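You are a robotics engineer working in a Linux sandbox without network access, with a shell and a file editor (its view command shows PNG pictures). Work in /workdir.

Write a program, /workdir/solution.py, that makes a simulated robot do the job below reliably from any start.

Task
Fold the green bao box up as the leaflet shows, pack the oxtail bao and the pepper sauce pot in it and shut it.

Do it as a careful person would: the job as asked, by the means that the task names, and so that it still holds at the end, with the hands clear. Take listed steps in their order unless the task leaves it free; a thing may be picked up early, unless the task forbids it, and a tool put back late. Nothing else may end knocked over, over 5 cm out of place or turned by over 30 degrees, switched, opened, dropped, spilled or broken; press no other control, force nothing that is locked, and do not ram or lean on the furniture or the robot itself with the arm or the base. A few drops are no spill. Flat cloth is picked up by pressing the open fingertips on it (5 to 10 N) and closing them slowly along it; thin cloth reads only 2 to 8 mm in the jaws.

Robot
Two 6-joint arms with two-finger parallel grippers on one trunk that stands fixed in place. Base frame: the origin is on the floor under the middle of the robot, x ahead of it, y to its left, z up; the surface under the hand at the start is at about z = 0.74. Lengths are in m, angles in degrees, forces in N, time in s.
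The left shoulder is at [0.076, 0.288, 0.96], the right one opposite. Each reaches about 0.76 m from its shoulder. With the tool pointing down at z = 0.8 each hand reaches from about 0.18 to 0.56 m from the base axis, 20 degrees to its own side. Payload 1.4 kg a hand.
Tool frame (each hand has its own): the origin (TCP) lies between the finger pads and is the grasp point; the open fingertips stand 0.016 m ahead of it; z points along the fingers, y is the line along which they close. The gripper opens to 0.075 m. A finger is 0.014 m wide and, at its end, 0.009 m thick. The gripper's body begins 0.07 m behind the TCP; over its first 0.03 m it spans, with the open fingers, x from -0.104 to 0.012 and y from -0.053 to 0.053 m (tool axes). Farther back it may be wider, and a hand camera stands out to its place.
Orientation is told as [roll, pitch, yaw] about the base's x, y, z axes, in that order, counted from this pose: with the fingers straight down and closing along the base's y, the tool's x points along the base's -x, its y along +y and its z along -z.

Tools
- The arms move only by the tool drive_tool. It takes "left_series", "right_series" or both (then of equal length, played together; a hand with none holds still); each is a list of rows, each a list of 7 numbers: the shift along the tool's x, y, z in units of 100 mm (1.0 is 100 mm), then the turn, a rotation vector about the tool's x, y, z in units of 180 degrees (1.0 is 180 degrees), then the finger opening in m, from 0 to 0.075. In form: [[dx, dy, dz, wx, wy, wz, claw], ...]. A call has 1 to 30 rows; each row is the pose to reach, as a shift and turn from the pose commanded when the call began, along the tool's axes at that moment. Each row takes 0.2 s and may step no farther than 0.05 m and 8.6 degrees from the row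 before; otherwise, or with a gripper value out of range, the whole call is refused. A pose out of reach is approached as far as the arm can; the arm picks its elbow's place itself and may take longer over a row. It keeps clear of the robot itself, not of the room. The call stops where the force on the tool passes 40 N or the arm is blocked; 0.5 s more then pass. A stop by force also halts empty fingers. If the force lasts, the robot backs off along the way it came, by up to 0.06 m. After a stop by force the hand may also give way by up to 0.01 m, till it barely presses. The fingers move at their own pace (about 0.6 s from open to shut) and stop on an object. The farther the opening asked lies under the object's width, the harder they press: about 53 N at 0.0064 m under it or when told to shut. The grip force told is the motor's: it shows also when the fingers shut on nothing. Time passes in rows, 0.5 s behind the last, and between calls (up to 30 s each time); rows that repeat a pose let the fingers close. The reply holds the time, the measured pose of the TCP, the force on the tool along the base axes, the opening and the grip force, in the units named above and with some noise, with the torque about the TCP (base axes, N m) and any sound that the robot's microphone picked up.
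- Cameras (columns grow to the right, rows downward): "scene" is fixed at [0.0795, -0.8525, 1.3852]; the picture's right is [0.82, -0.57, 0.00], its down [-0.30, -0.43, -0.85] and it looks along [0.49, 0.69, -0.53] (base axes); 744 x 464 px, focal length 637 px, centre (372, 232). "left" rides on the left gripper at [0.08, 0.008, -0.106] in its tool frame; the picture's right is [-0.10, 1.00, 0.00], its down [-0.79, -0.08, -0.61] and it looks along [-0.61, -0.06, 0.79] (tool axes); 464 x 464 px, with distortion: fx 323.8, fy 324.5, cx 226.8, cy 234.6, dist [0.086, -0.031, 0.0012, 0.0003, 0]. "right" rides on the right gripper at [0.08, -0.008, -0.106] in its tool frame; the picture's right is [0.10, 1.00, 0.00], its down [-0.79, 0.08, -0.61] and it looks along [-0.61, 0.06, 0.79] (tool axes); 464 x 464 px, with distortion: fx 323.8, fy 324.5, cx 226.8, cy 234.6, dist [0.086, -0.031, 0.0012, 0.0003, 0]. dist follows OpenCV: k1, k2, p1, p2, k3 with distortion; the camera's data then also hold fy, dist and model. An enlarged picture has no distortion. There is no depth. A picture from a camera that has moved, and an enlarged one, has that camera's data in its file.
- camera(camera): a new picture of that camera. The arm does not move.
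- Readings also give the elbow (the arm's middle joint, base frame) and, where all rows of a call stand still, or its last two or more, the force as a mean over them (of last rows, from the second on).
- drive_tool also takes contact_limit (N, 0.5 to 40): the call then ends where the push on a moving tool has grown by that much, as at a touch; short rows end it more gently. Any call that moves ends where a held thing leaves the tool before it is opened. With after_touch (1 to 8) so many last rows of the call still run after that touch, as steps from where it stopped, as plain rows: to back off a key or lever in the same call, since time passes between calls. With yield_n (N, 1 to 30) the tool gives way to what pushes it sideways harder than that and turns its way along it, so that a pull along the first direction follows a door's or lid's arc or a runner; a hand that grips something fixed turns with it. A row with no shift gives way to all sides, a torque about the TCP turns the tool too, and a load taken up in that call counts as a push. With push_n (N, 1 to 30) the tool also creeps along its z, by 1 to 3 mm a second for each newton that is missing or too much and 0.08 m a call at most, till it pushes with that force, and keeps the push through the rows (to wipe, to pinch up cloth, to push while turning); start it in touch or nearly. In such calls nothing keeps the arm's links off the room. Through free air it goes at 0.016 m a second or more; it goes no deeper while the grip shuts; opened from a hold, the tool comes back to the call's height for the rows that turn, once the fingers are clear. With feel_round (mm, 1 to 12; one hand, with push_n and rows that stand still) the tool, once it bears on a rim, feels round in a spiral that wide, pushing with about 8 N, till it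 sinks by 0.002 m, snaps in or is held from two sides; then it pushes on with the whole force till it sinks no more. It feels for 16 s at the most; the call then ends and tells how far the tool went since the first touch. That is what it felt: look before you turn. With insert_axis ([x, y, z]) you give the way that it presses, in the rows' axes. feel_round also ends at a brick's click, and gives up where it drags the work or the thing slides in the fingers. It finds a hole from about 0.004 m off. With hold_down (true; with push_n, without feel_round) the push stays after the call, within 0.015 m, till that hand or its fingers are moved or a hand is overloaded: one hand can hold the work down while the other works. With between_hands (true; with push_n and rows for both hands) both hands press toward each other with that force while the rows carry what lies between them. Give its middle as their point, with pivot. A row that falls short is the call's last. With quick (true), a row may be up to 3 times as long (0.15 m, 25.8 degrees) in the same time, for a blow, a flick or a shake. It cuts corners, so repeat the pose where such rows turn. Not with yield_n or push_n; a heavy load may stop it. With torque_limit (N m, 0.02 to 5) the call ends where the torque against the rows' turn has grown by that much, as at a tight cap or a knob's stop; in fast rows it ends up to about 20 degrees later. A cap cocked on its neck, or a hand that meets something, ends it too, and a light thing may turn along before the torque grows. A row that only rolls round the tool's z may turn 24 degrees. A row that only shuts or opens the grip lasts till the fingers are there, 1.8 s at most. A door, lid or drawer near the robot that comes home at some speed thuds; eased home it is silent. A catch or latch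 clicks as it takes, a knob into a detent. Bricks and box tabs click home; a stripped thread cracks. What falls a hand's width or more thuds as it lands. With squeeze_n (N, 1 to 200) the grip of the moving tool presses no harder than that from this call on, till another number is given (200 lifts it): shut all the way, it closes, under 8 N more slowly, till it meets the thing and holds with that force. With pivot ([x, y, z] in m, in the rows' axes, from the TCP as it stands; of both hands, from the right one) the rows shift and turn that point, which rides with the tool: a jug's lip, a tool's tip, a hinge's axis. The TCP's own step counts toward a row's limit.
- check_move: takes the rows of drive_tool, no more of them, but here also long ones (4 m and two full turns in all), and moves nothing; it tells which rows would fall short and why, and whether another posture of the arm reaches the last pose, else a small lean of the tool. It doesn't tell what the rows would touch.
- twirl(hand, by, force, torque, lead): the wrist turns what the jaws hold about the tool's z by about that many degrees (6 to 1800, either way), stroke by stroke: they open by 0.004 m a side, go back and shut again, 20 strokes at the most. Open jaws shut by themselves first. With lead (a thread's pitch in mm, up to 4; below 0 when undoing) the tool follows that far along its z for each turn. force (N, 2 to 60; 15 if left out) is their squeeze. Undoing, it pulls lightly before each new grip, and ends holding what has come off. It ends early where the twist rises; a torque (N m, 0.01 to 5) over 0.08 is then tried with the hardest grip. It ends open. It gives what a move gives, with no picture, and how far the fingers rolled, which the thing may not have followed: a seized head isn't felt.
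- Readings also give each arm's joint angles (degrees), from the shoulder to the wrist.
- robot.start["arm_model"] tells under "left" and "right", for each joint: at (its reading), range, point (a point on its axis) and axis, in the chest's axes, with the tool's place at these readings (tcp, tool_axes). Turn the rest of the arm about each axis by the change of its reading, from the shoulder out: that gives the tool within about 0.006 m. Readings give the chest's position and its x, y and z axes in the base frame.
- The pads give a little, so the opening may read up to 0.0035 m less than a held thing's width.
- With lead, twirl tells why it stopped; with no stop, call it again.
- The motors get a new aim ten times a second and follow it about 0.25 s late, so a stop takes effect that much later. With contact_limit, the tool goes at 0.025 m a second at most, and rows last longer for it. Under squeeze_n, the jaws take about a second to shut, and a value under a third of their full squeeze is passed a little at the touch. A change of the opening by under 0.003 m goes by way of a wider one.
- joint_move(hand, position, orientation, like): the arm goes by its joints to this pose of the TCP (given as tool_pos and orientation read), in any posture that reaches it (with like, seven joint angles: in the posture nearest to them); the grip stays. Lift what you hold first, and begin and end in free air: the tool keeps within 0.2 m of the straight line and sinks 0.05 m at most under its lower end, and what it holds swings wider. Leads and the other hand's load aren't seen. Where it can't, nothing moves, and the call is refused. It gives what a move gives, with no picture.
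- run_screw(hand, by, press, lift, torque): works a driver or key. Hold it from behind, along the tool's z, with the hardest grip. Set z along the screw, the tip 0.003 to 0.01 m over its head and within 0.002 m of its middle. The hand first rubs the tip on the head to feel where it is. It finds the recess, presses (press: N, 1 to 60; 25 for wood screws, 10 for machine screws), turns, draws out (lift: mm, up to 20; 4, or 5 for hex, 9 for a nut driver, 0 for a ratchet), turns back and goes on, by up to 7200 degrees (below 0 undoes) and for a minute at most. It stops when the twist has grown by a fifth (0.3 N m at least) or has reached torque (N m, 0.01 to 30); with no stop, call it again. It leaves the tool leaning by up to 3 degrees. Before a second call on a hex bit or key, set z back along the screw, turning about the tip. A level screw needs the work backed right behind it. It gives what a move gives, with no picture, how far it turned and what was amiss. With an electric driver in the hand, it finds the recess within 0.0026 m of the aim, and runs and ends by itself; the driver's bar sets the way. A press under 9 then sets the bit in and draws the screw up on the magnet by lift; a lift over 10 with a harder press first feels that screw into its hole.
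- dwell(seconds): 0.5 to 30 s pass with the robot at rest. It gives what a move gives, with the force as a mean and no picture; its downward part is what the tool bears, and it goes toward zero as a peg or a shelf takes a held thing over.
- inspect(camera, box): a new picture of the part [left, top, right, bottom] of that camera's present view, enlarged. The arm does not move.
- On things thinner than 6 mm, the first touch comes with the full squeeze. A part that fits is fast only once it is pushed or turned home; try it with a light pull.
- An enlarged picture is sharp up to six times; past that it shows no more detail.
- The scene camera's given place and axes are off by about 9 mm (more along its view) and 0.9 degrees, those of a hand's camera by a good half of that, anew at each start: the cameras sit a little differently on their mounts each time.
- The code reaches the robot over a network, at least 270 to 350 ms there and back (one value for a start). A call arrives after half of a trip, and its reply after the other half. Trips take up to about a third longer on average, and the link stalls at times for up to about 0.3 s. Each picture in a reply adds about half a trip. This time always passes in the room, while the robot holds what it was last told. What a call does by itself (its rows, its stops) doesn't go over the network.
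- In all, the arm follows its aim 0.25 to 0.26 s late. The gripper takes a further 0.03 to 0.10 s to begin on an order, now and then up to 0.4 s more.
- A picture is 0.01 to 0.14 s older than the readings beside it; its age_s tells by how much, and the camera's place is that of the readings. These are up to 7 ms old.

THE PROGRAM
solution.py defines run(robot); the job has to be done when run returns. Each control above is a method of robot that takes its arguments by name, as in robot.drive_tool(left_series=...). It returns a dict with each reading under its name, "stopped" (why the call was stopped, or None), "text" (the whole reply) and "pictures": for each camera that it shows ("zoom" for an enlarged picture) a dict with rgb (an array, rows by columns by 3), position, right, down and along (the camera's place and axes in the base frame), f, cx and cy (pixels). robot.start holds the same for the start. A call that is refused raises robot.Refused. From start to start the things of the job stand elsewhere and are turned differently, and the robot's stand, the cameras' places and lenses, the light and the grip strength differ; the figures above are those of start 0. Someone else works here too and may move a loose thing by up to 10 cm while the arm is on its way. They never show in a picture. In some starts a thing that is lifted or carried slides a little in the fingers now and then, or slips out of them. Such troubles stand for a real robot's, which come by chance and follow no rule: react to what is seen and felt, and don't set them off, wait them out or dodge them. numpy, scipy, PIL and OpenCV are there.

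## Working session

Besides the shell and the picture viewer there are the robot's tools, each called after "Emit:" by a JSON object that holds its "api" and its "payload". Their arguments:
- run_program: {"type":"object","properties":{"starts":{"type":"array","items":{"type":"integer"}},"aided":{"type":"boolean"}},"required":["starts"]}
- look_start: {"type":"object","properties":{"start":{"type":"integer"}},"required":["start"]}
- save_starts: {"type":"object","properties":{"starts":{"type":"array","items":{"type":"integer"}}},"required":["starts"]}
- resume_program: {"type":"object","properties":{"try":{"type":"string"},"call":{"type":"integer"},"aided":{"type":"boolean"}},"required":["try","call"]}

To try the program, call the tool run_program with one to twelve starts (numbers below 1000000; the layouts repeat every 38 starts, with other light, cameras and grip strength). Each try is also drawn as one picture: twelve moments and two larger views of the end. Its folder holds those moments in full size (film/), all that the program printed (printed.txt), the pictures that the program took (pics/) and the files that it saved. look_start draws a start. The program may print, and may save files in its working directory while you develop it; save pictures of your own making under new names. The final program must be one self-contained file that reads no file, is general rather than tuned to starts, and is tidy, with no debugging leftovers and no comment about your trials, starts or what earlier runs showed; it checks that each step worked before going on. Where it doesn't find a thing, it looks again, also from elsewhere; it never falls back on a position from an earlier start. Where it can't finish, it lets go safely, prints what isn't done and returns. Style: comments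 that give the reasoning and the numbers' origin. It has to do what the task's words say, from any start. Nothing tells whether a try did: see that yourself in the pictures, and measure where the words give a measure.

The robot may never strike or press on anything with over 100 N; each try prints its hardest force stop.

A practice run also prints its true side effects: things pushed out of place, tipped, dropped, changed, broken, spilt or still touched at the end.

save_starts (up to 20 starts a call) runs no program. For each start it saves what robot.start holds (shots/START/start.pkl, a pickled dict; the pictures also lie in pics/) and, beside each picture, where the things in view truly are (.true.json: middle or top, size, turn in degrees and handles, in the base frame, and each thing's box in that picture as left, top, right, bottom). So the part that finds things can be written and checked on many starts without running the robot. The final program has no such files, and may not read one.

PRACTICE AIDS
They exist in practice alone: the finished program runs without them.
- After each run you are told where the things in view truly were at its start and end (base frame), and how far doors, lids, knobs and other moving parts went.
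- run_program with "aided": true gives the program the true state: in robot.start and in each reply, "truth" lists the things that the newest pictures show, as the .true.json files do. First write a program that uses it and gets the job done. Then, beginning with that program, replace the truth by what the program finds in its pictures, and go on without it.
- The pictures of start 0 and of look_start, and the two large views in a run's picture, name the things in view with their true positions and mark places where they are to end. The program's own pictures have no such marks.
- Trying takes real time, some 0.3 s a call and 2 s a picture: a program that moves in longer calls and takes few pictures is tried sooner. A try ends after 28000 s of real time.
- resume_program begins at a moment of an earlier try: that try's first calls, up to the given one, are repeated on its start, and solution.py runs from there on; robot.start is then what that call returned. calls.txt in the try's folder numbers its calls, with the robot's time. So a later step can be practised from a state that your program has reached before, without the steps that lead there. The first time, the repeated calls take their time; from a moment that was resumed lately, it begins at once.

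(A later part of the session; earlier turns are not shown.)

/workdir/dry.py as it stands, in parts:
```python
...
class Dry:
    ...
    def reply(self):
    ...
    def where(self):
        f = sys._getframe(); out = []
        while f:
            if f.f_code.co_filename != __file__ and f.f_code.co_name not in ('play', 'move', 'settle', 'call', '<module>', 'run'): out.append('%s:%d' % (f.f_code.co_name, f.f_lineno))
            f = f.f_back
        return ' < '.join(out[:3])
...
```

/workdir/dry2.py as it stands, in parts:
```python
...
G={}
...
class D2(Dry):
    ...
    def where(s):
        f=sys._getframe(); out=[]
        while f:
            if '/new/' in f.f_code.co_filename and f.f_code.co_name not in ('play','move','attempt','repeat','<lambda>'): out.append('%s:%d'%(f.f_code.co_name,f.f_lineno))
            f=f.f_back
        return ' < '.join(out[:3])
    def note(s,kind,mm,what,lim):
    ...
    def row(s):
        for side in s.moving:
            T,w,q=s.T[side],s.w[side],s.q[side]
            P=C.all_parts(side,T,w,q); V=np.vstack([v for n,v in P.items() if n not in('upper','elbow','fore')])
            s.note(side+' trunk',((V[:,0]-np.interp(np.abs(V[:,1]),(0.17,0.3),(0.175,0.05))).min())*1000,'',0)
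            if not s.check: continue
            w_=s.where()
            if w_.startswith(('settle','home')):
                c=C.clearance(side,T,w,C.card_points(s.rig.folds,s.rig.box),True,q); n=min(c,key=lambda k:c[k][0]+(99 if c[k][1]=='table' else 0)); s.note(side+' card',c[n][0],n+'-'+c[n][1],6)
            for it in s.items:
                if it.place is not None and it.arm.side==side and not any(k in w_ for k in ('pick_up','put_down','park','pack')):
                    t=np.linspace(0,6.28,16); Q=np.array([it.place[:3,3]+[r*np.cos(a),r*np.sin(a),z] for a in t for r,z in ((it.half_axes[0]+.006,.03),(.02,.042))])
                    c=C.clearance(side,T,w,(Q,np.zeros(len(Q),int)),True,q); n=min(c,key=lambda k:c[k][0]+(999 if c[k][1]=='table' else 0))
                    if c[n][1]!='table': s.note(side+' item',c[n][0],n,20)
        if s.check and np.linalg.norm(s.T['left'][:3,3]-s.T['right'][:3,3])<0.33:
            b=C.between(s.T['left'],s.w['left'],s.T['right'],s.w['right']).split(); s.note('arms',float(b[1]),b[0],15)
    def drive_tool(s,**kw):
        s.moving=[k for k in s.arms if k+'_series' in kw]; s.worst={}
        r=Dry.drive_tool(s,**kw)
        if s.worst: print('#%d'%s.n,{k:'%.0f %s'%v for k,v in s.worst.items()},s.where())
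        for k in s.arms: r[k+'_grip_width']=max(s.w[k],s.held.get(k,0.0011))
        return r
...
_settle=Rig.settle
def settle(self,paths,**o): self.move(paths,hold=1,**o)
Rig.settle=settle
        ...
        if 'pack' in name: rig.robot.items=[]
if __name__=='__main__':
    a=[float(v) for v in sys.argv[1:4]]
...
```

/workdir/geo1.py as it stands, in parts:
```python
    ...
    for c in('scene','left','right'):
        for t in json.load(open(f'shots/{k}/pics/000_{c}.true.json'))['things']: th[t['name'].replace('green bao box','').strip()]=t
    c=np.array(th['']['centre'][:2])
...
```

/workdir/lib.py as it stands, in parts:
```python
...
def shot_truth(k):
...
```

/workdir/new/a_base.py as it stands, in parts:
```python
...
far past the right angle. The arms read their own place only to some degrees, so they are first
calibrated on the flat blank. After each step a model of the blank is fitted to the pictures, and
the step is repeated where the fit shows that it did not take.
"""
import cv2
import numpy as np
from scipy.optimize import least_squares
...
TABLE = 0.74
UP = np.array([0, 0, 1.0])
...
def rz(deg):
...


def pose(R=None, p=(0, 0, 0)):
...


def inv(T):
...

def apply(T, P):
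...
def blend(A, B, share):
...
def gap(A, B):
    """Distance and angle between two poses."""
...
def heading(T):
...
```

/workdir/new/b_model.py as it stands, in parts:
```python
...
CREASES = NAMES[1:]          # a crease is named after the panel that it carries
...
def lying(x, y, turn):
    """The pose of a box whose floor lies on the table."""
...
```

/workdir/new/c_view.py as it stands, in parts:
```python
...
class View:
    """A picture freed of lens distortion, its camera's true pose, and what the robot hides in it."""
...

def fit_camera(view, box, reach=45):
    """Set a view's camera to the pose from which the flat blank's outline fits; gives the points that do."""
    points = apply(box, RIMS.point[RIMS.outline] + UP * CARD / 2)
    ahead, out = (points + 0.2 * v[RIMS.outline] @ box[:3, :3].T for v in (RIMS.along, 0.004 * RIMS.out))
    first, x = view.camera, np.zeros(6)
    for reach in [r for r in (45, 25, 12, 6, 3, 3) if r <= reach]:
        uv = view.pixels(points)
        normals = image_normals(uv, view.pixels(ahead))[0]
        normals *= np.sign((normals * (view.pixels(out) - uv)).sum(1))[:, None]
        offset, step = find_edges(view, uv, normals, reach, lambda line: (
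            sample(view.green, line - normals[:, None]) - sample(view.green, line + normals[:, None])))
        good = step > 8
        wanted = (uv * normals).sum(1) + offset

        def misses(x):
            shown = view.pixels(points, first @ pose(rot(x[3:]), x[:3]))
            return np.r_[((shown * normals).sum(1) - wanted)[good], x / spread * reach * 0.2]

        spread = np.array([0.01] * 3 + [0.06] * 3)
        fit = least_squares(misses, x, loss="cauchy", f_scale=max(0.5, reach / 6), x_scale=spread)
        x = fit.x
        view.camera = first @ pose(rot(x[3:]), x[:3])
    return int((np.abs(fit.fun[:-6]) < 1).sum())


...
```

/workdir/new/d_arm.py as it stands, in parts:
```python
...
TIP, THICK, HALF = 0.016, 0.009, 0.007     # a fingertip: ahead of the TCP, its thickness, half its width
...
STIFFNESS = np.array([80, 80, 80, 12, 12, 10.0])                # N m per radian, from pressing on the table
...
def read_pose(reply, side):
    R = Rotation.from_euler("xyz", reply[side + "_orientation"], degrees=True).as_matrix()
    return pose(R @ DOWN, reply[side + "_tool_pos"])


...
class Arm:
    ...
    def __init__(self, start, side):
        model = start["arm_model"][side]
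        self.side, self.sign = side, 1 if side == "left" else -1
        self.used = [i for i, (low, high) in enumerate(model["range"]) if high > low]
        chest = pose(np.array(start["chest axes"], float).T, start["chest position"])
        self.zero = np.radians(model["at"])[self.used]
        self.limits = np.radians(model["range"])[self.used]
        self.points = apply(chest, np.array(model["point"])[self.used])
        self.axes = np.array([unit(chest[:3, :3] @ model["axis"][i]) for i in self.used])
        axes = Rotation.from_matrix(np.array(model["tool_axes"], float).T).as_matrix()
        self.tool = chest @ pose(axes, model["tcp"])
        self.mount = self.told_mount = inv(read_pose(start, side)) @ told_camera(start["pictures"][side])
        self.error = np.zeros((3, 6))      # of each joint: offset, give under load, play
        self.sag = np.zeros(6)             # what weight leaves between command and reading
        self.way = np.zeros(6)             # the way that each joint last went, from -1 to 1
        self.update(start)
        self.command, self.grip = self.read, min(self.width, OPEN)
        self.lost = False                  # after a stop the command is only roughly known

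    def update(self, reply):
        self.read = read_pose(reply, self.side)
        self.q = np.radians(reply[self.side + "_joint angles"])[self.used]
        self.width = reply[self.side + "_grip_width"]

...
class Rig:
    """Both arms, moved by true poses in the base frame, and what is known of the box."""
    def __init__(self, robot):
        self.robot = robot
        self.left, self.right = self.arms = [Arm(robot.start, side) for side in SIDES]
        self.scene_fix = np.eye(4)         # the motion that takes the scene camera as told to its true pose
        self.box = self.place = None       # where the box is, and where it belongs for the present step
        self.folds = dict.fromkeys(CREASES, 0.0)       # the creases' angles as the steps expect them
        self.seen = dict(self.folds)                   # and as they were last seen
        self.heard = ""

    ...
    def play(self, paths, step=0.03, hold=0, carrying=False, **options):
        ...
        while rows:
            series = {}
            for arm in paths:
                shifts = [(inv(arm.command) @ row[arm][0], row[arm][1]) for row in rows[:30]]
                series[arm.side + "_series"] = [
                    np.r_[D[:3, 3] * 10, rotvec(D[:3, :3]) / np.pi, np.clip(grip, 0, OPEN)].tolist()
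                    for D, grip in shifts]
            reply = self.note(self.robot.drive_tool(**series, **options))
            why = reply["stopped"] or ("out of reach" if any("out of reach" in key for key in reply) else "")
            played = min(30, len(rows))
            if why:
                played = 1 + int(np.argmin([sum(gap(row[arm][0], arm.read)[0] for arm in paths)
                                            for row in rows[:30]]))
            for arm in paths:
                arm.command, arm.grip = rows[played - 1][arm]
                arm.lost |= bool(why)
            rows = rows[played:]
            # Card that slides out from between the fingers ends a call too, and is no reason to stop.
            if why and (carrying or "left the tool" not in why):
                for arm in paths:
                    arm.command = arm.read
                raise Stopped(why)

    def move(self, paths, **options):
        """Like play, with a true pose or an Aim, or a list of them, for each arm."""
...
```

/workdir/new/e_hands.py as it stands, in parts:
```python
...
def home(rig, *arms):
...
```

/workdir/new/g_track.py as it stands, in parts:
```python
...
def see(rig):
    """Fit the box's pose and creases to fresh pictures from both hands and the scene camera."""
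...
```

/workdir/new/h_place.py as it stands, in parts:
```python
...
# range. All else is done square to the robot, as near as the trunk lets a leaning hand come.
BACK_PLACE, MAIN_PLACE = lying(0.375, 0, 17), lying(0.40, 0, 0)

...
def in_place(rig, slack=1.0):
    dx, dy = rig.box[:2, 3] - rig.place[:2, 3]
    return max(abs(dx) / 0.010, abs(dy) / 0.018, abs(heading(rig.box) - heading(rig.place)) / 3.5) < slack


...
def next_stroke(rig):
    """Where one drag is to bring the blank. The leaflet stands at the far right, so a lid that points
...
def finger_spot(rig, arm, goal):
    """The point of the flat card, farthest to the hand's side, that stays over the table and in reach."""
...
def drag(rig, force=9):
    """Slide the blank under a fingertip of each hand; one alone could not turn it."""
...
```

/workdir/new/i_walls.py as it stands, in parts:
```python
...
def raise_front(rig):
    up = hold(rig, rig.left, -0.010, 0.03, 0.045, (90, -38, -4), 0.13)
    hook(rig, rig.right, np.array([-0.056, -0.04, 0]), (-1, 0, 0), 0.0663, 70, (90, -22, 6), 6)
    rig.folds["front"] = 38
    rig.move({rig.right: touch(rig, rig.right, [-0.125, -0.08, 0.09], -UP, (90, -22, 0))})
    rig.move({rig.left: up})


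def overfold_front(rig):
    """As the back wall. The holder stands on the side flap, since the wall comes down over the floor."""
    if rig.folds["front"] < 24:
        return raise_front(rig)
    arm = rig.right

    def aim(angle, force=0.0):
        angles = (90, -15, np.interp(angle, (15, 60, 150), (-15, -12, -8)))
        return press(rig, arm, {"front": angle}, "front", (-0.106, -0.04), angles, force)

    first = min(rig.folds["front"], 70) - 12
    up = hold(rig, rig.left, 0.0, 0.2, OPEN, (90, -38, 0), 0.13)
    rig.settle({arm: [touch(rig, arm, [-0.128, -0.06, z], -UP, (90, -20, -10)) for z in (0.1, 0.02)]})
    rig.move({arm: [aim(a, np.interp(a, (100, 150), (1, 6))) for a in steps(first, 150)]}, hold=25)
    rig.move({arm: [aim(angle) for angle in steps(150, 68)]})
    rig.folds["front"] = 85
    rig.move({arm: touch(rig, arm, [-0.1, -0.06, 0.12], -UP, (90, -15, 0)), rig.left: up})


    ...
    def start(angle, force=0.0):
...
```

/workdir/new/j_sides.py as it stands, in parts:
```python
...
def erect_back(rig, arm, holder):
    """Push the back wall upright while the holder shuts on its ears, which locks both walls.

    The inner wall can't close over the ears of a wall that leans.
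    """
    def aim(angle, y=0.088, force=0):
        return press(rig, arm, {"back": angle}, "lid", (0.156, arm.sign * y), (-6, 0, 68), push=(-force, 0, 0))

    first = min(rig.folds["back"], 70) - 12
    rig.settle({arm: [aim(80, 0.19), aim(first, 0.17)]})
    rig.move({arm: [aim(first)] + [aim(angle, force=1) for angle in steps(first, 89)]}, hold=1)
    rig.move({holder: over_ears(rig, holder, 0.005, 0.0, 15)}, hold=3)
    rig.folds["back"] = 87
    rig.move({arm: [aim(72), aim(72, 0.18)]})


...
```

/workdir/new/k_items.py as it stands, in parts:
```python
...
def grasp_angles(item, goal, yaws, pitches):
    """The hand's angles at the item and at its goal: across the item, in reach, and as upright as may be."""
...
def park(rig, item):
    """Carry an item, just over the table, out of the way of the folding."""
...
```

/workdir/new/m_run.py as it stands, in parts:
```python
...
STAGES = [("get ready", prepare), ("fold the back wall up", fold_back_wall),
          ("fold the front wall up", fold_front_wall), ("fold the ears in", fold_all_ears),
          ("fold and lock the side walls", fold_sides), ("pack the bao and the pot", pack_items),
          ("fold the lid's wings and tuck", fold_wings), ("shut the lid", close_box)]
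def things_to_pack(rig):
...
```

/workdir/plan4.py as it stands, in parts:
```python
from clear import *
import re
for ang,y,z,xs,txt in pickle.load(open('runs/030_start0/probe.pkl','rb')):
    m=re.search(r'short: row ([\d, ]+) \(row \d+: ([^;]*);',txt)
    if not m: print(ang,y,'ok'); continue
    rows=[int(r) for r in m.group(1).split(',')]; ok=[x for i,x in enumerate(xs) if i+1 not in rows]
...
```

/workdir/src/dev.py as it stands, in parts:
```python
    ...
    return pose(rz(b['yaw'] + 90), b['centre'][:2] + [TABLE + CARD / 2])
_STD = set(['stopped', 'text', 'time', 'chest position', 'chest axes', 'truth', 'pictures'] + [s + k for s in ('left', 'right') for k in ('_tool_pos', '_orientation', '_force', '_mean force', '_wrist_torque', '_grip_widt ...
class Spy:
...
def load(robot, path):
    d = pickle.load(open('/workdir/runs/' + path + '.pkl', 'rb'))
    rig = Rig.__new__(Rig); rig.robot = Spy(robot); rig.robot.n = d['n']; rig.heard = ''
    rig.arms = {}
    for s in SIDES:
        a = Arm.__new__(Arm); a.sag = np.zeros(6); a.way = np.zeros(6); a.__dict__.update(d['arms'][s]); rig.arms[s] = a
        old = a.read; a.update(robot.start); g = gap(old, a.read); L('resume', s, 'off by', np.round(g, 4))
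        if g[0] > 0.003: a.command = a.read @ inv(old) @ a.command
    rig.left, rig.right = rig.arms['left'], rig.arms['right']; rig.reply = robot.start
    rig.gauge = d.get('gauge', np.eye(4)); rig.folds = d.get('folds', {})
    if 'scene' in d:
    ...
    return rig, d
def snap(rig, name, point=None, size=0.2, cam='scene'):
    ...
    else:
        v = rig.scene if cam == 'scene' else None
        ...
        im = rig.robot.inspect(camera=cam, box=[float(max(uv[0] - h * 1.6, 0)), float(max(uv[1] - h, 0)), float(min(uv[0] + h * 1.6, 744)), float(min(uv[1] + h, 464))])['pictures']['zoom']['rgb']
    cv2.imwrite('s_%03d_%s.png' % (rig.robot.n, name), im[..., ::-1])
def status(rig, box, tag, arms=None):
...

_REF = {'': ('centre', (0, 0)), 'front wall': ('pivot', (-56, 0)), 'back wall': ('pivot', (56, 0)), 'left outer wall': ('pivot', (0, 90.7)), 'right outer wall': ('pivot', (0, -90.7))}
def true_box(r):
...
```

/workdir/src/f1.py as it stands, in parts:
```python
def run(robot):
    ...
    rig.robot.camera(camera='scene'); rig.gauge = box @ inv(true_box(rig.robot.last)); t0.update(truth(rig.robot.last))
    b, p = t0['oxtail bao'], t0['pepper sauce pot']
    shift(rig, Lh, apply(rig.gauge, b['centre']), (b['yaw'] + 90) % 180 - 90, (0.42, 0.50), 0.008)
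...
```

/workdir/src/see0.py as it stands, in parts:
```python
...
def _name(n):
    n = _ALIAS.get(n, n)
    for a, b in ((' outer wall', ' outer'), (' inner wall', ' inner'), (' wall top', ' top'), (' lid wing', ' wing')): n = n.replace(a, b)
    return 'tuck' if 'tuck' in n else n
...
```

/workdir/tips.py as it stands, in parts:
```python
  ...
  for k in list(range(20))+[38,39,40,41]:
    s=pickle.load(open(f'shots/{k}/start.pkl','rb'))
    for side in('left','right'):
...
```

```bash
cd /workdir; for a in "0 0 -3" "0.02 0 0" "-0.02 0 0" "0 0.036 0" "0 -0.036 0" "0 0 7" "0 0 -7"; do echo "######## $a"; python3 dry2.py $a 2>&1 | grep -v ' s$' | grep -v == | cut -c1-150; done
```

```text
######## 0 0 -3
#22 {'left trunk': '-27 '} raise_back:69 < fold_back_wall:19
#23 {'left trunk': '-3 '} raise_back:71 < fold_back_wall:19
#195 right margin 2 joint 4 row 15/24  fold_lid_flaps:46 < fold_wings:52
#196 left margin 2 joint 6 row 6/9  fold_wing:22 < fold_lid_flaps:54 < fold_wings:52
######## 0.02 0 0
#22 {'left trunk': '-24 '} raise_back:69 < fold_back_wall:19
#195 right margin 2 joint 4 row 15/24  fold_lid_flaps:46 < fold_wings:52
######## -0.02 0 0
#22 {'left trunk': '-49 '} raise_back:69 < fold_back_wall:19
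#23 {'left trunk': '-26 '} raise_back:71 < fold_back_wall:19
#56 {'right trunk': '-13 '} overfold_front:122 < fold_front_wall:27
#57 {'right trunk': '-12 '} overfold_front:123 < fold_front_wall:27
#195 right margin 2 joint 4 row 14/24  fold_lid_flaps:46 < fold_wings:52
#222 {'right trunk': '-3 '} shut_lid:90 < close_box:58
#223 {'right trunk': '-7 '} shut_lid:90 < close_box:58
#224 {'right trunk': '-6 '} shut_lid:91 < close_box:58
######## 0 0.036 0
#22 {'left trunk': '-19 '} raise_back:69 < fold_back_wall:19
#195 right margin 2 joint 4 row 16/24  fold_lid_flaps:46 < fold_wings:52
#196 left margin 2 joint 6 row 6/9  fold_wing:22 < fold_lid_flaps:54 < fold_wings:52
######## 0 -0.036 0
#22 {'left trunk': '-50 '} raise_back:69 < fold_back_wall:19
#23 {'left trunk': '-28 '} raise_back:71 < fold_back_wall:19
#195 right margin 2 joint 4 row 15/24  fold_lid_flaps:46 < fold_wings:52
#207 right margin 2 joint 6 row 6/9  fold_wing:22 < fold_lid_flaps:54 < fold_wings:52
######## 0 0 7
#22 {'left trunk': '-58 '} raise_back:69 < fold_back_wall:19
#23 {'left trunk': '-35 '} raise_back:71 < fold_back_wall:19
#66 right margin 2 joint 4 row 12/15  fold_back_ear:152 < fold_ears:191 < fold_all_ears:32
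#69 right margin 2 joint 4 row 5/5  fold_back_ear:156 < fold_ears:191 < fold_all_ears:32
#192 right margin 2 joint 4 row 5/8  fold_lid_flaps:39 < fold_wings:52
#193 right margin 3 joint 5 row 4/5  fold_lid_flaps:41 < fold_wings:52
#207 right margin 2 joint 6 row 6/9  fold_wing:22 < fold_lid_flaps:54 < fold_wings:52
######## 0 0 -7
#22 {'left trunk': '-15 '} raise_back:69 < fold_back_wall:19
#56 {'right trunk': '-1 '} overfold_front:122 < fold_front_wall:27
#88 left margin 2 joint 5 row 9/17  fold_back_ear:152 < fold_ears:191 < fold_all_ears:32
#91 left margin 2 joint 4 row 5/5  fold_back_ear:156 < fold_ears:191 < fold_all_ears:32
#195 right margin 2 joint 4 row 14/24  fold_lid_flaps:46 < fold_wings:52
#196 left margin 2 joint 6 row 6/9  fold_wing:22 < fold_lid_flaps:54 < fold_wings:52
```

```bash
cd /workdir; sed -i "s/^if __name__=='__main__':/if __name__=='__main__':\n    if sys.argv[4:]: G['STIFFNESS']=STIFFNESS*1e3/" dry2.py; (time python3 dry2.py 0 0 0 fold pack shut) 2>&1 | cut -c1-200
```

```text
== fold the back wall up
#22 {'left trunk': '-36 '} raise_back:69 < fold_back_wall:19
#23 {'left trunk': '-13 '} raise_back:71 < fold_back_wall:19
   95 s
== fold the front wall up
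#49 {'arms': '3 body-body'} hook:38 < raise_front:104 < overfold_front:113
#50 {'arms': '12 body-body'} hook:39 < raise_front:104 < overfold_front:113
   49 s
== fold the ears in
   107 s
== fold and lock the side walls
   163 s
== pack the bao and the pot
   54 s
== fold the lid's wings and tuck
#195 right margin 2 joint 4 row 16/24  fold_lid_flaps:46 < fold_wings:52
   63 s
== shut the lid
   27 s

real	0m51.432s
user	0m51.403s
sys	0m0.192s
```

```bash
cd /workdir; grep -h "back 115\|wing -32\|pinched" runs/0{38,39,40,41}_start0/log.txt | cut -c1-200; grep -h "out of reach" runs/0{35,36,37,38,39}_start0/log.txt | cut -c1-400 | head -5
python3 - <<'E'
s=open('dry2.py').read()
s=s.replace("def settle(self,paths,**o): self.move(paths,hold=1,**o)","def settle(self,paths,**o): self.robot.transit=True; self.move(paths,hold=1,**o); self.robot.transit=False")
s=s.replace("if w_.startswith(('settle','home')):","if s.transit:").replace("    held={}","    held={}; transit=False")
s=s.replace("V=np.vstack([v for n,v in P.items() if n not in('upper','elbow','fore')])","N=[n for n,v in P.items() if n not in('upper','elbow','fore') for _ in v]; V=np.vstack([v for n,v in P.items() if n not in('upper','elbow','fore')])")
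s=s.replace("s.note(side+' trunk',((V[:,0]-np.interp(np.abs(V[:,1]),(0.17,0.3),(0.175,0.05))).min())*1000,'',0)","d=V[:,0]-np.interp(np.abs(V[:,1]),(0.17,0.3),(0.175,0.05)); s.note(side+' trunk',d.min()*1000,N[d.argmin()]+str(np.round(V[d.argmin()],2)),0)")
open('dry2.py','w').write(s)
E
python3 dry2.py 0 0 0 fold pack shut 2>&1 | cut -c1-200
```

```text
#130 pinched l [185, 110, 16] F [-2, 0, 0] w 1.1 52.3 llw=29 box [374, -7] 14.0
#134 back 115 l [-1, 117, 107] F [1, 3, 2] w 1.1 32.7 bw=105 llw=29 l=9 rfe=1 row=1 box [374, -7] 14.4 TILT 1
#137 wing -32 l [86, 117, 114] F [-1, 1, -2] w 1.2 32.0 bw=84 llw=-32 l=2 rfe=1 tf=-1 box [374, -7] 14.0
   #154 drive_tool None {'left hand out of reach, approached as far as the arm can': 'row 13 (row 13: the arm would meet the other arm; short by 0.003 m and 1.0 degrees)'}
   #157 drive_tool None {'right hand out of reach, approached as far as the arm can': 'row 2 (row 2: the arm would meet the other arm; short by 0.006 m and 0.0 degrees)'}
   #159 drive_tool None {'right hand out of reach, approached as far as the arm can': 'row 7 (row 7: the arm would meet the other arm; short by 0.005 m and 1.0 degrees)'}
   #161 drive_tool None {'left hand out of reach, approached as far as the arm can': 'row 5 (row 5: the arm would meet the other arm; short by 0.022 m and 4.0 degrees)'}
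   #162 drive_tool None {'left hand out of reach, approached as far as the arm can': 'row 1 (row 1: the arm would meet the other arm; short by 0.029 m and 3.0 degrees)'}
== fold the back wall up
#22 {'left trunk': '-36 j5[0.12 0.19 1.01]'} raise_back:69 < fold_back_wall:19
#23 {'left trunk': '-13 j5[0.14 0.19 1.03]'} raise_back:71 < fold_back_wall:19
   95 s
== fold the front wall up
#42 {'left card': '1 j6-tuck'} hold:9 < raise_front:103 < overfold_front:113
#49 {'arms': '3 body-body'} hook:38 < raise_front:104 < overfold_front:113
#50 {'arms': '12 body-body'} hook:39 < raise_front:104 < overfold_front:113
#56 {'right card': '3 finger-1-front'} overfold_front:122 < fold_front_wall:27
   49 s
== fold the ears in
#84 {'right card': '5 tip-1-right front ear'} grip_front:103 < fold_ears:186 < fold_all_ears:32
   107 s
== fold and lock the side walls
#110 {'left card': '4 tip-1-left inner'} hook:29 < raise_side:28 < fold_side:80
#116 {'left card': '2 tip+1-table'} raise_side:29 < fold_side:80 < fold_sides:39
#141 {'right card': '4 tip+1-right inner'} hook:29 < raise_side:28 < fold_side:80
#147 {'right card': '2 tip-1-table'} raise_side:29 < fold_side:80 < fold_sides:39
   163 s
== pack the bao and the pot
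   54 s
== fold the lid's wings and tuck
#195 right margin 2 joint 4 row 16/24  fold_lid_flaps:46 < fold_wings:52
   63 s
== shut the lid
#215 {'right card': '2 tip+1-tuck'} shut_lid:87 < close_box:58
   27 s
```

```bash
cd /workdir; python3 - <<'E'
import re
def sub(f,a,b):
    s=open('new/'+f).read(); assert a in s,(f,a); open('new/'+f,'w').write(s.replace(a,b))
sub('h_place.py','lying(0.375, 0, 17), lying(0.40, 0, 0)','lying(0.378, 0.015, 15), lying(0.405, 0, 0)')
sub('h_place.py','abs(dx) / 0.010, abs(dy) / 0.018, abs(heading(rig.box) - heading(rig.place)) / 3.5','abs(dx) / 0.008, abs(dy) / 0.015, abs(heading(rig.box) - heading(rig.place)) / 3')
sub('i_walls.py','0.045, (90, -38, -4), 0.13)','0.045, (90, -42, -4), 0.13)')
sub('i_walls.py','[-0.128, -0.06, z], -UP, (90, -20, -10))','[-0.127, -0.05, z], [1, 0, 0], (90, -20, -5))')
sub('d_arm.py','''            why = reply["stopped"] or ("out of reach" if any("out of reach" in key for key in reply) else "")
            played = min(30, len(rows))
            if why:
''','''            short = [float(metres) for metres in re.findall(r"short by ([0-9.]+) m", reply["text"])]
            why = reply["stopped"] or ("a pose was out of reach" if max(short, default=0) > 0.012 else "")
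            played = min(30, len(rows))
            if why:
''')
sub('d_arm.py','arm.lost |= bool(why)','arm.lost |= bool(why or short)')
sub('a_base.py','import cv2\n','import re\n\nimport cv2\n')
E
cat > dev/spy.py <<'E'
import pickle, time, sys, os, glob
_LOG, _SUM = open('log.txt', 'w'), open('sum.txt', 'w')
_T0 = time.time()
def _fmt(a): return ' '.join(str(np.round(x, 4).tolist() if isinstance(x, np.ndarray) else round(float(x), 3) if isinstance(x, (float, np.floating)) else x) for x in a)
def L(*a): print(_fmt(a), file=_LOG, flush=True)
def S(*a): L('==', *a); print('#%d' % _SPY[0].n, _fmt(a), file=_SUM, flush=True)
_SPY = [None]; USE_TRUTH = set(); KEEP = True
def _name(n):
    n = n.replace('green bao box', '').strip(); n = {'front wall': 'front', 'back wall': 'back'}.get(n, n)
    for a, b in ((' outer wall', ' outer'), (' inner wall', ' inner'), (' wall top', ' top'), (' lid wing', ' wing')): n = n.replace(a, b)
    return 'tuck' if 'tuck' in n else n
def _truth(r): return {_name(t['name']): t for t in r.get('truth', [])}
_REF = {'': ('centre', (0, 0)), 'front': ('pivot', (-56, 0)), 'back': ('pivot', (56, 0)), 'left outer': ('pivot', (0, 90.7)), 'right outer': ('pivot', (0, -90.7))}
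def _true_box(t):
    A = np.array([p for n, (k, p) in _REF.items() if n in t]) / 1000; B = np.array([t[n][k][:2] for n, (k, p) in _REF.items() if n in t])
    if len(A) < 3: return lying(*t['']['centre'][:2], t['']['yaw'] + 90) if '' in t else None
    a, b = A - A.mean(0), B - B.mean(0); h = np.degrees(np.arctan2((a[:, 0] * b[:, 1] - a[:, 1] * b[:, 0]).sum(), (a * b).sum()))
    return lying(*(B.mean(0) - rz(h)[:2, :2] @ A.mean(0)), h)
def short(n): return ''.join(w[0] for w in n.split()) if n not in ('lid', 'tuck', 'back', 'front') else n
def angles(f, old=None): return ' '.join('%s=%.0f' % (short(n), f[n]) for n in CREASES if n in f and abs(f[n] - (old or {}).get(n, 0)) > 1.9)
def xyh(T): return '(%.0f,%.0f,%.1f)' % (T[0, 3] * 1000, T[1, 3] * 1000, heading(T))
_STD = set(['stopped', 'text', 'time', 'chest position', 'chest axes', 'truth', 'pictures'] + [s + k for s in ('left', 'right') for k in ('_tool_pos', '_orientation', '_force', '_mean force', '_wrist_torque', '_grip_width', '_finger_force', '_joint angles', '_elbow', " joints allow a turn about the tool's z of")])
def _where():
    f = sys._getframe(2); out = []
    while f:
        if f.f_code.co_name not in ('play', 'move', 'settle', 'call', '<module>', 'run', 'attempt', 'repeat', '<lambda>', 'wrapped'): out.append('%s:%d' % (f.f_code.co_name, f.f_lineno))
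        f = f.f_back
    return out[0]
class Spy:
    def __init__(self, robot):
        self.r = robot; self.start = robot.start; self.Refused = robot.Refused; self.n = 0; self.known = {}; self.when = {}; self.rig = None
        self.gauge = np.eye(4); self.shown = {}; self.tb = None; self.shown_box = np.eye(4); self.time = 0; self.spots = {}; self.take(robot.start); _SPY[0] = self
    def take(self, r):
        t = _truth(r); self.known.update(t); self.when.update({n: self.n for n in t}); self.time = r.get('time', self.time)
        b = _true_box(t)
        if b is not None: self.tb = b
        for n, th in t.items():
            if n in ('oxtail bao', 'pepper sauce pot'):
                now = np.r_[th['centre'], th['tilt'] / 1000]
                if n not in self.spots or np.abs(now - self.spots[n]).max() > 0.006: L('      ', n, th['centre'], th['yaw'], th['tilt']); self.spots[n] = now
    def folds(self): return {n: t['now'] for n, t in self.known.items() if 'now' in t and n in CREASES}
    def __getattr__(self, name):
        def call(**kw):
            r = getattr(self.r, name)(**kw); self.n += 1; self.take(r)
            extra = {k: v for k, v in r.items() if k not in _STD}
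            if name == 'drive_tool':
                out = []
                for a in self.rig.arms:
                    if a.side + '_series' in kw:
                        a.update(r); B = self.gauge @ self.tb if self.tb is not None else self.rig.box if self.rig.box is not None else np.eye(4)
                        out += [a.side[0].upper(), np.round(apply(inv(B) @ a.pose, [0, 0, TIP]) * 1000).astype(int), 'F', np.round(B[:3, :3].T @ r[a.side + '_force']).astype(int), 'w%.1f' % (a.width * 1000)]
                f = self.folds(); out.append(angles(f, self.shown)); self.shown.update({n: v for n, v in f.items() if abs(v - self.shown.get(n, 0)) > 1.9})
                if self.tb is not None and (np.array(gap(self.tb, self.shown_box)) > (0.0015, 0.8)).any(): out.append('box' + xyh(self.tb)); self.shown_box = self.tb
                if '' in _truth(r) and self.known['']['tilt'] > 1: out.append('TILT %d' % self.known['']['tilt'])
                L('#%d' % self.n, _where(), *out)
                if extra or r['stopped']: S('   ', _where(), r['stopped'], str(extra)[:200])
            return r
        return call
def png(name, view): cv2.imwrite('s_%03d_%s.png' % (_SPY[0].n, name), np.clip(view.rgb, 0, 255).astype(np.uint8)[..., ::-1])
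_View = View.__init__
def _init(self, picture, camera, hulls=(), play=0.005): _View(self, picture, camera, hulls, play); self.raw = (picture, hulls)
View.__init__ = _init
def packed(v):
    p = dict(v.raw[0]); p['rgb'] = cv2.imencode('.png', np.ascontiguousarray(p['rgb']))[1]
    return p, v.camera, v.raw[1], v.play
_track = track
def track(views, box, seen, expected):
    spy = _SPY[0]; aided = spy.tb is not None
    d = dict(views=[packed(v) for v in views], box=box, seen=dict(seen), expected=dict(expected), step=getattr(spy, 'step', ''))
    if aided:
        fresh = {n: t for n, t in spy.known.items() if spy.when[n] > spy.n - len(views)}; tb = _true_box(fresh)
        tb = spy.gauge @ (spy.tb if tb is None else tb); tf = {**expected, **spy.folds()}
        d.update(true_box=tb, true_folds=tf, fresh=list(fresh))
    t0 = time.process_time(); got = _track(views, box, seen, expected); t0 = time.process_time() - t0; d['got'] = got
    if KEEP: pickle.dump(d, open('see_%03d.pkl' % spy.n, 'wb'))
    if 'box' in USE_TRUTH: got = tb, tf
    note = ''
    if aided and 'box' not in USE_TRUTH:
        e = gap(got[0], tb); bad = ' '.join('%s:%.0f' % (short(n), tf[n]) for n in CREASES if n in fresh and abs(tf[n] - got[1][n]) > 3.5)
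        note = '| err %.1f %.1f' % (e[0] * 1000, e[1]) + (' TRUE ' + bad if bad else '')
    S('  see', xyh(got[0]), angles(got[1], seen), note, *(['%.0fs' % t0] if t0 > 6 else []))
    return got
_find_item = find_item
def find_item(view, item, low, high):
    spy = _SPY[0]; got = _find_item(view, item, low, high); name = 'oxtail bao' if item.name == 'bao' else 'pepper sauce pot'; true = None
    if spy.when.get(name) == spy.n: t = spy.known[name]; true = spy.gauge @ pose(rz(t['yaw']), t['centre'][:2] + [TABLE])
    if KEEP: pickle.dump(dict(view=packed(view), item=item.name, low=low, high=high, true=true, z=spy.known.get(name, {}).get('centre')), open('item_%03d.pkl' % spy.n, 'wb'))
    (S if true is None or got[1] < 0.65 or gap(true, got[0])[0] > 0.005 else L)('  item', item.name, xyh(got[0]), got[1], 'true', xyh(true) if true is not None else None)
    if 'items' in USE_TRUTH: return (true, 1.0) if true is not None else (got[0], 0.0)
    return got
_survey = survey
def survey(rig, earlier=()):
    r = _survey(rig, earlier); spy = _SPY[0]
    if spy.tb is not None: spy.gauge = rig.box @ inv(spy.tb)
    S('survey', len(r[-1][1]), xyh(rig.box), 'true', xyh(spy.tb) if spy.tb is not None else '', 'scene fix', np.round(gap(rig.scene_fix @ rig.box, rig.box), 3))
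    return r
_ls = least_squares
def least_squares(f, x0, **kw):
    r = _ls(f, x0, **kw)
    if len(x0) > 50:
        e = r.fun[len(x0):]; L('   calib n', len(e), 'rms', np.sqrt(np.mean(e ** 2)), 'max', np.abs(e).max(), 'prior', np.abs(r.fun[:len(x0)]).max(), 'nfev', r.nfev)
        if len(e) > 100: S('   calib rms', np.sqrt(np.mean(e ** 2)), 'max', np.abs(e).max(), 'prior', np.abs(r.fun[:len(x0)]).max())
    return r
_fit_camera = fit_camera
def fit_camera(view, box, reach=45):
    c = view.camera; n = _fit_camera(view, box, reach); L('   fit_camera', n, np.round(gap(c, view.camera), 3)); return n
def checkpoint(rig):
    spy = _SPY[0]
    pickle.dump(dict(arms=[a.__dict__ for a in rig.arms], rig={k: getattr(rig, k) for k in ('scene_fix', 'box', 'place', 'folds', 'seen')}, n=spy.n, time=spy.time, gauge=spy.gauge, known=spy.known, stage=spy.stage, items=[i.place for i in spy.items]), open('state_%03d.pkl' % spy.n, 'wb'))
_attempt = attempt
def attempt(rig, step, *arguments):
    spy = _SPY[0]; checkpoint(rig); spy.step = step.__name__ + ' ' + ' '.join(a.side for a in arguments if hasattr(a, 'side')); S(spy.step, 't=%.0f real=%.0f' % (spy.time, time.time() - _T0))
    _attempt(rig, step, *arguments)
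_retreat = retreat
def retreat(rig):
    S('  RETREAT', repr(sys.exc_info()[1])[:120]); _retreat(rig)
def begin(robot):
    spy = Spy(robot)
    if robot.start.get('time', 0) > 0:
        folder = '/workdir/runs/' + open('/workdir/dev/resume.txt').read().split()[0]
        d = min((pickle.load(open(f, 'rb')) for f in glob.glob(folder + '/state_*.pkl')), key=lambda d: abs(d['time'] - robot.start['time']))
        spy.start = pickle.load(open(folder + '/start.pkl', 'rb')); rig = Rig(spy); spy.n = d['n']; spy.gauge = d['gauge']; spy.known = {**d['known'], **spy.known}; spy.when = dict.fromkeys(spy.known, 0)
        rig.__dict__.update(d['rig']); spy.items = things_to_pack(rig); spy.stage = d['stage']
        for i, p in zip(spy.items, d['items']): i.place = p
        for a, own in zip(rig.arms, d['arms']):
            a.__dict__.update(own); old = a.read; a.update(robot.start)
            if gap(old, a.read)[0] > 0.004: a.command = a.read @ inv(old) @ a.command; a.lost = True
        spy.rig = rig; S('resumed', d['n'], d['time'], robot.start['time']); see(rig)
    else:
        spy.rig = rig = Rig(spy); spy.items = things_to_pack(rig); spy.stage = 0
    pickle.dump({k: v for k, v in spy.start.items()}, open('start.pkl', 'wb'))
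    return spy, rig
LAST_STAGE = 99
def run(robot):
    spy, rig = begin(robot)
    try:
        for spy.stage in range(spy.stage, min(len(STAGES), LAST_STAGE + 1)):
            checkpoint(rig); S('STAGE', STAGES[spy.stage][0]); STAGES[spy.stage][1](rig, spy.items)
        S('DONE', 't=%.0f real=%.0f cpu=%.0f' % (spy.time, time.time() - _T0, time.process_time()))
    except (Failure, robot.Refused) as e:
        S('FAILED', repr(e), 't=%.0f real=%.0f' % (spy.time, time.time() - _T0))
        try: retreat(rig)
        except Failure as e: S('retreat failed', e)
    except Exception:
        import traceback; S('CRASH', traceback.format_exc()[-900:])
E
echo "USE_TRUTH.update(['box','items'])" > dev/truth.py; echo "LAST_STAGE = 0" > dev/only0.py
cat > /tmp/t.py <<'E'
import sys; sys.path.insert(0,'/workdir')
from dry2 import *
for k in range(20):
    t=shot_truth(k); b=t['green bao box']; rig=fresh(k,lying(*b['centre'][:2],b['yaw']+90),False); print('=====',k)
    items=things_to_pack(rig)
    for it,n in zip(items,('oxtail bao','pepper sauce pot')):
        it.place=pose(rz(t[n]['yaw']),t[n]['centre'][:2]+[TABLE])
        try: print(it.name,np.round(grasp_angles(it,it.parking,None,(-15,-5,-25,5,-35,15,-45))).tolist(),end=' '); park(rig,it); print(np.round(grasp_angles(it,apply(MAIN_PLACE,it.berth),[90],(-18,-26,-34,-10))).tolist())
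        except Failure as e: print(e)
    rig.place=BACK_PLACE; rig.robot.held={}; rig.robot.check=True; G['STIFFNESS']=STIFFNESS*1e3; rig.robot.transit=False
    for _ in range(5):
        if in_place(rig): break
        g=blend(rig.box,next_stroke(rig),1.25); print('  stroke',np.round(g[:2,3],2),round(heading(g)),[np.round(apply(T,finger_spot(rig,a,g))[:2],2).tolist() for a in rig.arms for T in (rig.box,g)])
        drag(rig); home(rig)
E
sed -i 's/if s.transit:/if s.transit and "drag" not in w_:/' dry2.py; python3 /tmp/t.py 2>&1 | cut -c1-170
```

```text
===== 0
bao [[-51.0, -15.0, 0.0], [-51.0, -15.0, 0.0]] [[-51.0, -18.0, 0.0], [90.0, -18.0, 0.0]]
sauce pot [[0, -15, 0], [0, -15, 0]] [[60, -18, 0], [90, -18, 0]]
  stroke [0.38 0.04] 17 [[0.37, 0.13], [0.34, 0.24], [0.37, -0.28], [0.42, -0.17]]
#1 {'right trunk': '-8 camera[ 0.17 -0.14  1.07]'} 
===== 1
bao [[-63.0, -15.0, 0.0], [-63.0, -15.0, 0.0]] [[-63.0, -18.0, 0.0], [90.0, -18.0, 0.0]]
sauce pot [[0, -15, 0], [0, -15, 0]] [[60, -18, 0], [90, -18, 0]]
  stroke [ 0.39 -0.  ] 19 [[0.37, 0.28], [0.34, 0.2], [0.33, -0.13], [0.44, -0.2]]
#1 {'right trunk': '-8 camera[ 0.17 -0.16  1.07]'} 
===== 2
bao [[-21.0, -15.0, 0.0], [-21.0, -15.0, 0.0]] [[-21.0, -18.0, 0.0], [90.0, -18.0, 0.0]]
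sauce pot [[90, -15, 0], [90, -15, 0]] #13 {'right trunk': '-32 j5[ 0.14 -0.15  1.13]'} pick_up:69 < park:101
#14 {'right trunk': '-33 body[ 0.14 -0.16  0.88]'} pick_up:69 < park:101
#15 {'right trunk': '-33 body[ 0.14 -0.16  0.82]'} pick_up:75 < park:101
#16 {'right trunk': '-31 j5[ 0.14 -0.15  1.01]'} pick_up:76 < park:101
#17 {'right trunk': '-31 j5[ 0.14 -0.15  1.02]'} pick_up:79 < park:101
#18 {'right trunk': '-21 j5[ 0.15 -0.16  1.03]'} park:102
[[60, -18, 0], [90, -18, 0]]
  stroke [ 0.36 -0.03] 20 [[0.49, 0.37], [0.33, 0.14], [0.41, -0.0], [0.4, -0.23]]
===== 3
bao [[0.0, -15.0, 0.0], [0.0, -15.0, 0.0]] [[0.0, -18.0, 0.0], [90.0, -18.0, 0.0]]
sauce pot [[0, -15, 0], [0, -15, 0]] [[60, -18, 0], [90, -18, 0]]
  stroke [0.34 0.12] -14 [[0.51, 0.22], [0.33, 0.24], [0.33, -0.01], [0.33, -0.05]]
  stroke [0.36 0.12] 16 [[0.45, 0.29], [0.33, 0.31], [0.32, -0.07], [0.44, -0.06]]
  stroke [ 0.38 -0.01] 17 [[0.35, 0.33], [0.35, 0.19], [0.37, -0.09], [0.42, -0.21]]
===== 4
bao [[74.0, -15.0, 0.0], [74.0, -15.0, 0.0]] [[74.0, -18.0, 0.0], [90.0, -18.0, 0.0]]
sauce pot [[0, -15, 0], [0, -15, 0]] [[60, -18, 0], [90, -18, 0]]
  stroke [0.37 0.02] 20 [[0.48, 0.16], [0.33, 0.21], [0.38, -0.22], [0.41, -0.18]]
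#1 {'right trunk': '-7 camera[ 0.17 -0.15  1.07]'} 
===== 5
bao [[70.0, -25.0, 0.0], [70.0, -25.0, 0.0]] [[70.0, -18.0, 0.0], [90.0, -18.0, 0.0]]
sauce pot [[0, -15, 0], [0, -15, 0]] [[60, -18, 0], [90, -18, 0]]
  stroke [ 0.38 -0.02] 17 [[0.39, 0.35], [0.34, 0.19], [0.39, -0.06], [0.41, -0.22]]
===== 6
bao [[-6.0, -15.0, 0.0], [-6.0, -15.0, 0.0]] [[-6.0, -18.0, 0.0], [90.0, -18.0, 0.0]]
sauce pot [[0, -15, 0], [0, -15, 0]] [[60, -18, 0], [90, -18, 0]]
  stroke [0.36 0.12] 17 [[0.45, 0.27], [0.33, 0.31], [0.32, -0.08], [0.44, -0.06]]
  stroke [ 0.38 -0.01] 16 [[0.35, 0.33], [0.35, 0.19], [0.37, -0.09], [0.42, -0.22]]
===== 7
bao [[-10.0, -15.0, 0.0], [-10.0, -15.0, 0.0]] [[-10.0, -18.0, 0.0], [90.0, -18.0, 0.0]]
sauce pot [[0, -15, 0], [0, -15, 0]] [[60, -18, 0], [90, -18, 0]]
  stroke [0.36 0.01] 9 [[0.35, 0.21], [0.35, 0.22], [0.47, -0.11], [0.29, -0.12]]
#25 {'right trunk': '-2 camera[ 0.17 -0.12  0.88]'} drag:88
#26 {'right trunk': '-1 camera[ 0.17 -0.12  0.88]'} drag:91
===== 8
bao [[54.0, -15.0, 0.0], [54.0, -15.0, 0.0]] [[54.0, -18.0, 0.0], [90.0, -18.0, 0.0]]
sauce pot [[0, -15, 0], [0, -15, 0]] [[60, -18, 0], [90, -18, 0]]
  stroke [0.34 0.15] -46 [[0.48, 0.13], [0.37, 0.29], [0.43, -0.22], [0.39, -0.06]]
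  stroke [0.36 0.12] -11 [[0.5, 0.28], [0.37, 0.33], [0.33, -0.02], [0.42, -0.01]]
  stroke [0.36 0.12] 17 [[0.45, 0.29], [0.33, 0.31], [0.33, -0.07], [0.44, -0.05]]
  stroke [ 0.38 -0.01] 16 [[0.35, 0.33], [0.35, 0.19], [0.37, -0.09], [0.42, -0.22]]
===== 9
bao [[9.0, -15.0, 0.0], [9.0, -15.0, 0.0]] [[9.0, -18.0, 0.0], [90.0, -18.0, 0.0]]
sauce pot [[0, -15, 0], [0, -15, 0]] [[60, -18, 0], [90, -18, 0]]
  stroke [0.35 0.12] 15 [[0.46, 0.28], [0.33, 0.31], [0.35, -0.09], [0.41, -0.08]]
  stroke [ 0.38 -0.01] 16 [[0.35, 0.33], [0.35, 0.19], [0.37, -0.09], [0.42, -0.22]]
===== 10
bao [[5.0, -15.0, 0.0], [5.0, -15.0, 0.0]] [[5.0, -18.0, 0.0], [90.0, -18.0, 0.0]]
sauce pot [[0, -15, 0], [0, -15, 0]] [[60, -18, 0], [90, -18, 0]]
  stroke [0.36 0.03] 16 [[0.42, 0.17], [0.33, 0.23], [0.45, -0.24], [0.4, -0.18]]
===== 11
bao [[-63.0, -15.0, 12.0], [-63.0, -15.0, 12.0]] [[-63.0, -18.0, 0.0], [90.0, -18.0, 0.0]]
sauce pot [[0, -15, 0], [0, -15, 0]] [[60, -18, 0], [90, -18, 0]]
  stroke [0.36 0.03] 16 [[0.44, 0.17], [0.33, 0.22], [0.47, -0.23], [0.39, -0.18]]
#1 {'left trunk': '-26 camera[0.15 0.14 1.14]'} 
===== 12
bao [[-27.0, -15.0, 0.0], [-27.0, -15.0, 0.0]] [[-27.0, -18.0, 0.0], [90.0, -18.0, 0.0]]
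sauce pot [[0, -15, 0], [0, -15, 0]] [[60, -18, 0], [90, -18, 0]]
  stroke [0.39 0.02] 16 [[0.38, 0.14], [0.44, 0.15], [0.33, -0.19], [0.43, -0.19]]
===== 13
bao [[-38.0, -25.0, 0.0], [-38.0, -25.0, 0.0]] [[-38.0, -18.0, 0.0], [90.0, -18.0, 0.0]]
sauce pot [[0, -15, 0], [0, -15, 0]] [[60, -18, 0], [90, -18, 0]]
  stroke [0.34 0.15] -18 [[0.47, 0.12], [0.36, 0.3], [0.39, -0.15], [0.33, 0.01]]
  stroke [0.36 0.12] 16 [[0.45, 0.29], [0.33, 0.31], [0.31, -0.08], [0.44, -0.06]]
  stroke [ 0.38 -0.01] 16 [[0.35, 0.33], [0.35, 0.19], [0.37, -0.09], [0.42, -0.21]]
===== 14
bao [[-97.0, -15.0, 0.0], [-97.0, -15.0, 0.0]] #3 left margin -3 joint 4 row 11/20  pick_up:69 < park:101
#4 left margin 2 joint 6 row 2/3  pick_up:69 < park:101
#5 left margin 2 joint 6 row 3/6  pick_up:75 < park:101
#6 left margin 2 joint 6 row 1/7  pick_up:76 < park:101
#7 left margin 2 joint 6 row 1/2  pick_up:79 < park:101
#8 left margin 2 joint 4 row 2/9  park:102
#9 left margin 2 joint 6 row 1/3  put_down:87 < park:103
#10 left margin 2 joint 6 row 1/4  put_down:88 < park:103
#11 left margin 2 joint 6 row 2/4  put_down:89 < park:103
#12 left margin -4 joint 4 row 8/20  home:48 < park:105
[[-97.0, -18.0, 0.0], [90.0, -18.0, 0.0]]
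sauce pot [[0, -15, 0], [0, -15, 0]] [[60, -18, 0], [90, -18, 0]]
  stroke [0.37 0.01] 13 [[0.34, 0.24], [0.35, 0.21], [0.46, -0.15], [0.39, -0.2]]
===== 15
bao [[31.0, -15.0, 0.0], [31.0, -15.0, 0.0]] [[31.0, -18.0, 0.0], [90.0, -18.0, 0.0]]
sauce pot [[0, -15, 0], [0, -15, 0]] [[60, -18, 0], [90, -18, 0]]
  stroke [ 0.38 -0.  ] 20 [[0.42, 0.29], [0.33, 0.2], [0.34, -0.11], [0.42, -0.21]]
#1 {'right trunk': '-8 camera[ 0.17 -0.14  1.09]'} 
===== 16
bao [[-7.0, -15.0, 0.0], [-7.0, -15.0, 0.0]] [[-7.0, -18.0, 0.0], [90.0, -18.0, 0.0]]
sauce pot [[0, -15, 0], [0, -15, 0]] [[60, -18, 0], [90, -18, 0]]
  stroke [0.36 0.  ] 11 [[0.36, 0.26], [0.35, 0.21], [0.44, -0.06], [0.3, -0.12]]
===== 17
bao [[18.0, -15.0, 0.0], [18.0, -15.0, 0.0]] [[18.0, -18.0, 0.0], [90.0, -18.0, 0.0]]
sauce pot [[0, -15, 0], [0, -15, 0]] [[60, -18, 0], [90, -18, 0]]
  stroke [0.35 0.17] -20 [[0.47, 0.11], [0.38, 0.35], [0.34, -0.21], [0.33, 0.01]]
  stroke [0.36 0.12] 15 [[0.46, 0.3], [0.33, 0.32], [0.33, -0.04], [0.43, -0.03]]
  stroke [ 0.38 -0.01] 17 [[0.36, 0.33], [0.35, 0.19], [0.36, -0.09], [0.42, -0.21]]
===== 18
bao [[33.0, -15.0, 0.0], [33.0, -15.0, 0.0]] [[33.0, -18.0, 0.0], [90.0, -18.0, 0.0]]
sauce pot [[0, -15, 0], [0, -15, 0]] [[60, -18, 0], [90, -18, 0]]
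  stroke [0.38 0.  ] 9 [[0.38, 0.21], [0.44, 0.13], [0.39, -0.02], [0.33, -0.07]]
===== 19
bao [[-21.0, -15.0, 0.0], [-21.0, -15.0, 0.0]] [[-21.0, -18.0, 0.0], [90.0, -18.0, 0.0]]
sauce pot [[0, -15, 0], [0, -15, 0]] [[60, -18, 0], [90, -18, 0]]
  stroke [0.37 0.01] 19 [[0.46, 0.23], [0.33, 0.19], [0.39, -0.16], [0.41, -0.19]]
```

```bash
cd /workdir; f=$(ls runs/*/probe.pkl | head -1); python3 -c "
import pickle; o=pickle.load(open('$f','rb')); print(o[0][:3], o[0][4][:700]); print(o[2][:3], o[2][4][-500:])"; grep -h "check_move\|all rows\|reach" runs/00[2-9]*/printed.txt | head -5 | cut -c1-300
```

```text
((90, -10, 0), 0.0, 0.745) right hand would fall short: row 23, 24, 25, 26, 27, 28, 29, 30 (row 23: the arm would meet the robot's body; short by 0.009 m and 0.0 degrees; no clear posture reaches the last pose from here)
((90, -10, 0), -0.12, 0.745) right hand would fall short: row 23, 24, 25, 26, 27, 28, 29, 30 (row 23: the arm would meet the robot's body; short by 0.009 m and 0.0 degrees; no clear posture reaches the last pose from here)
```

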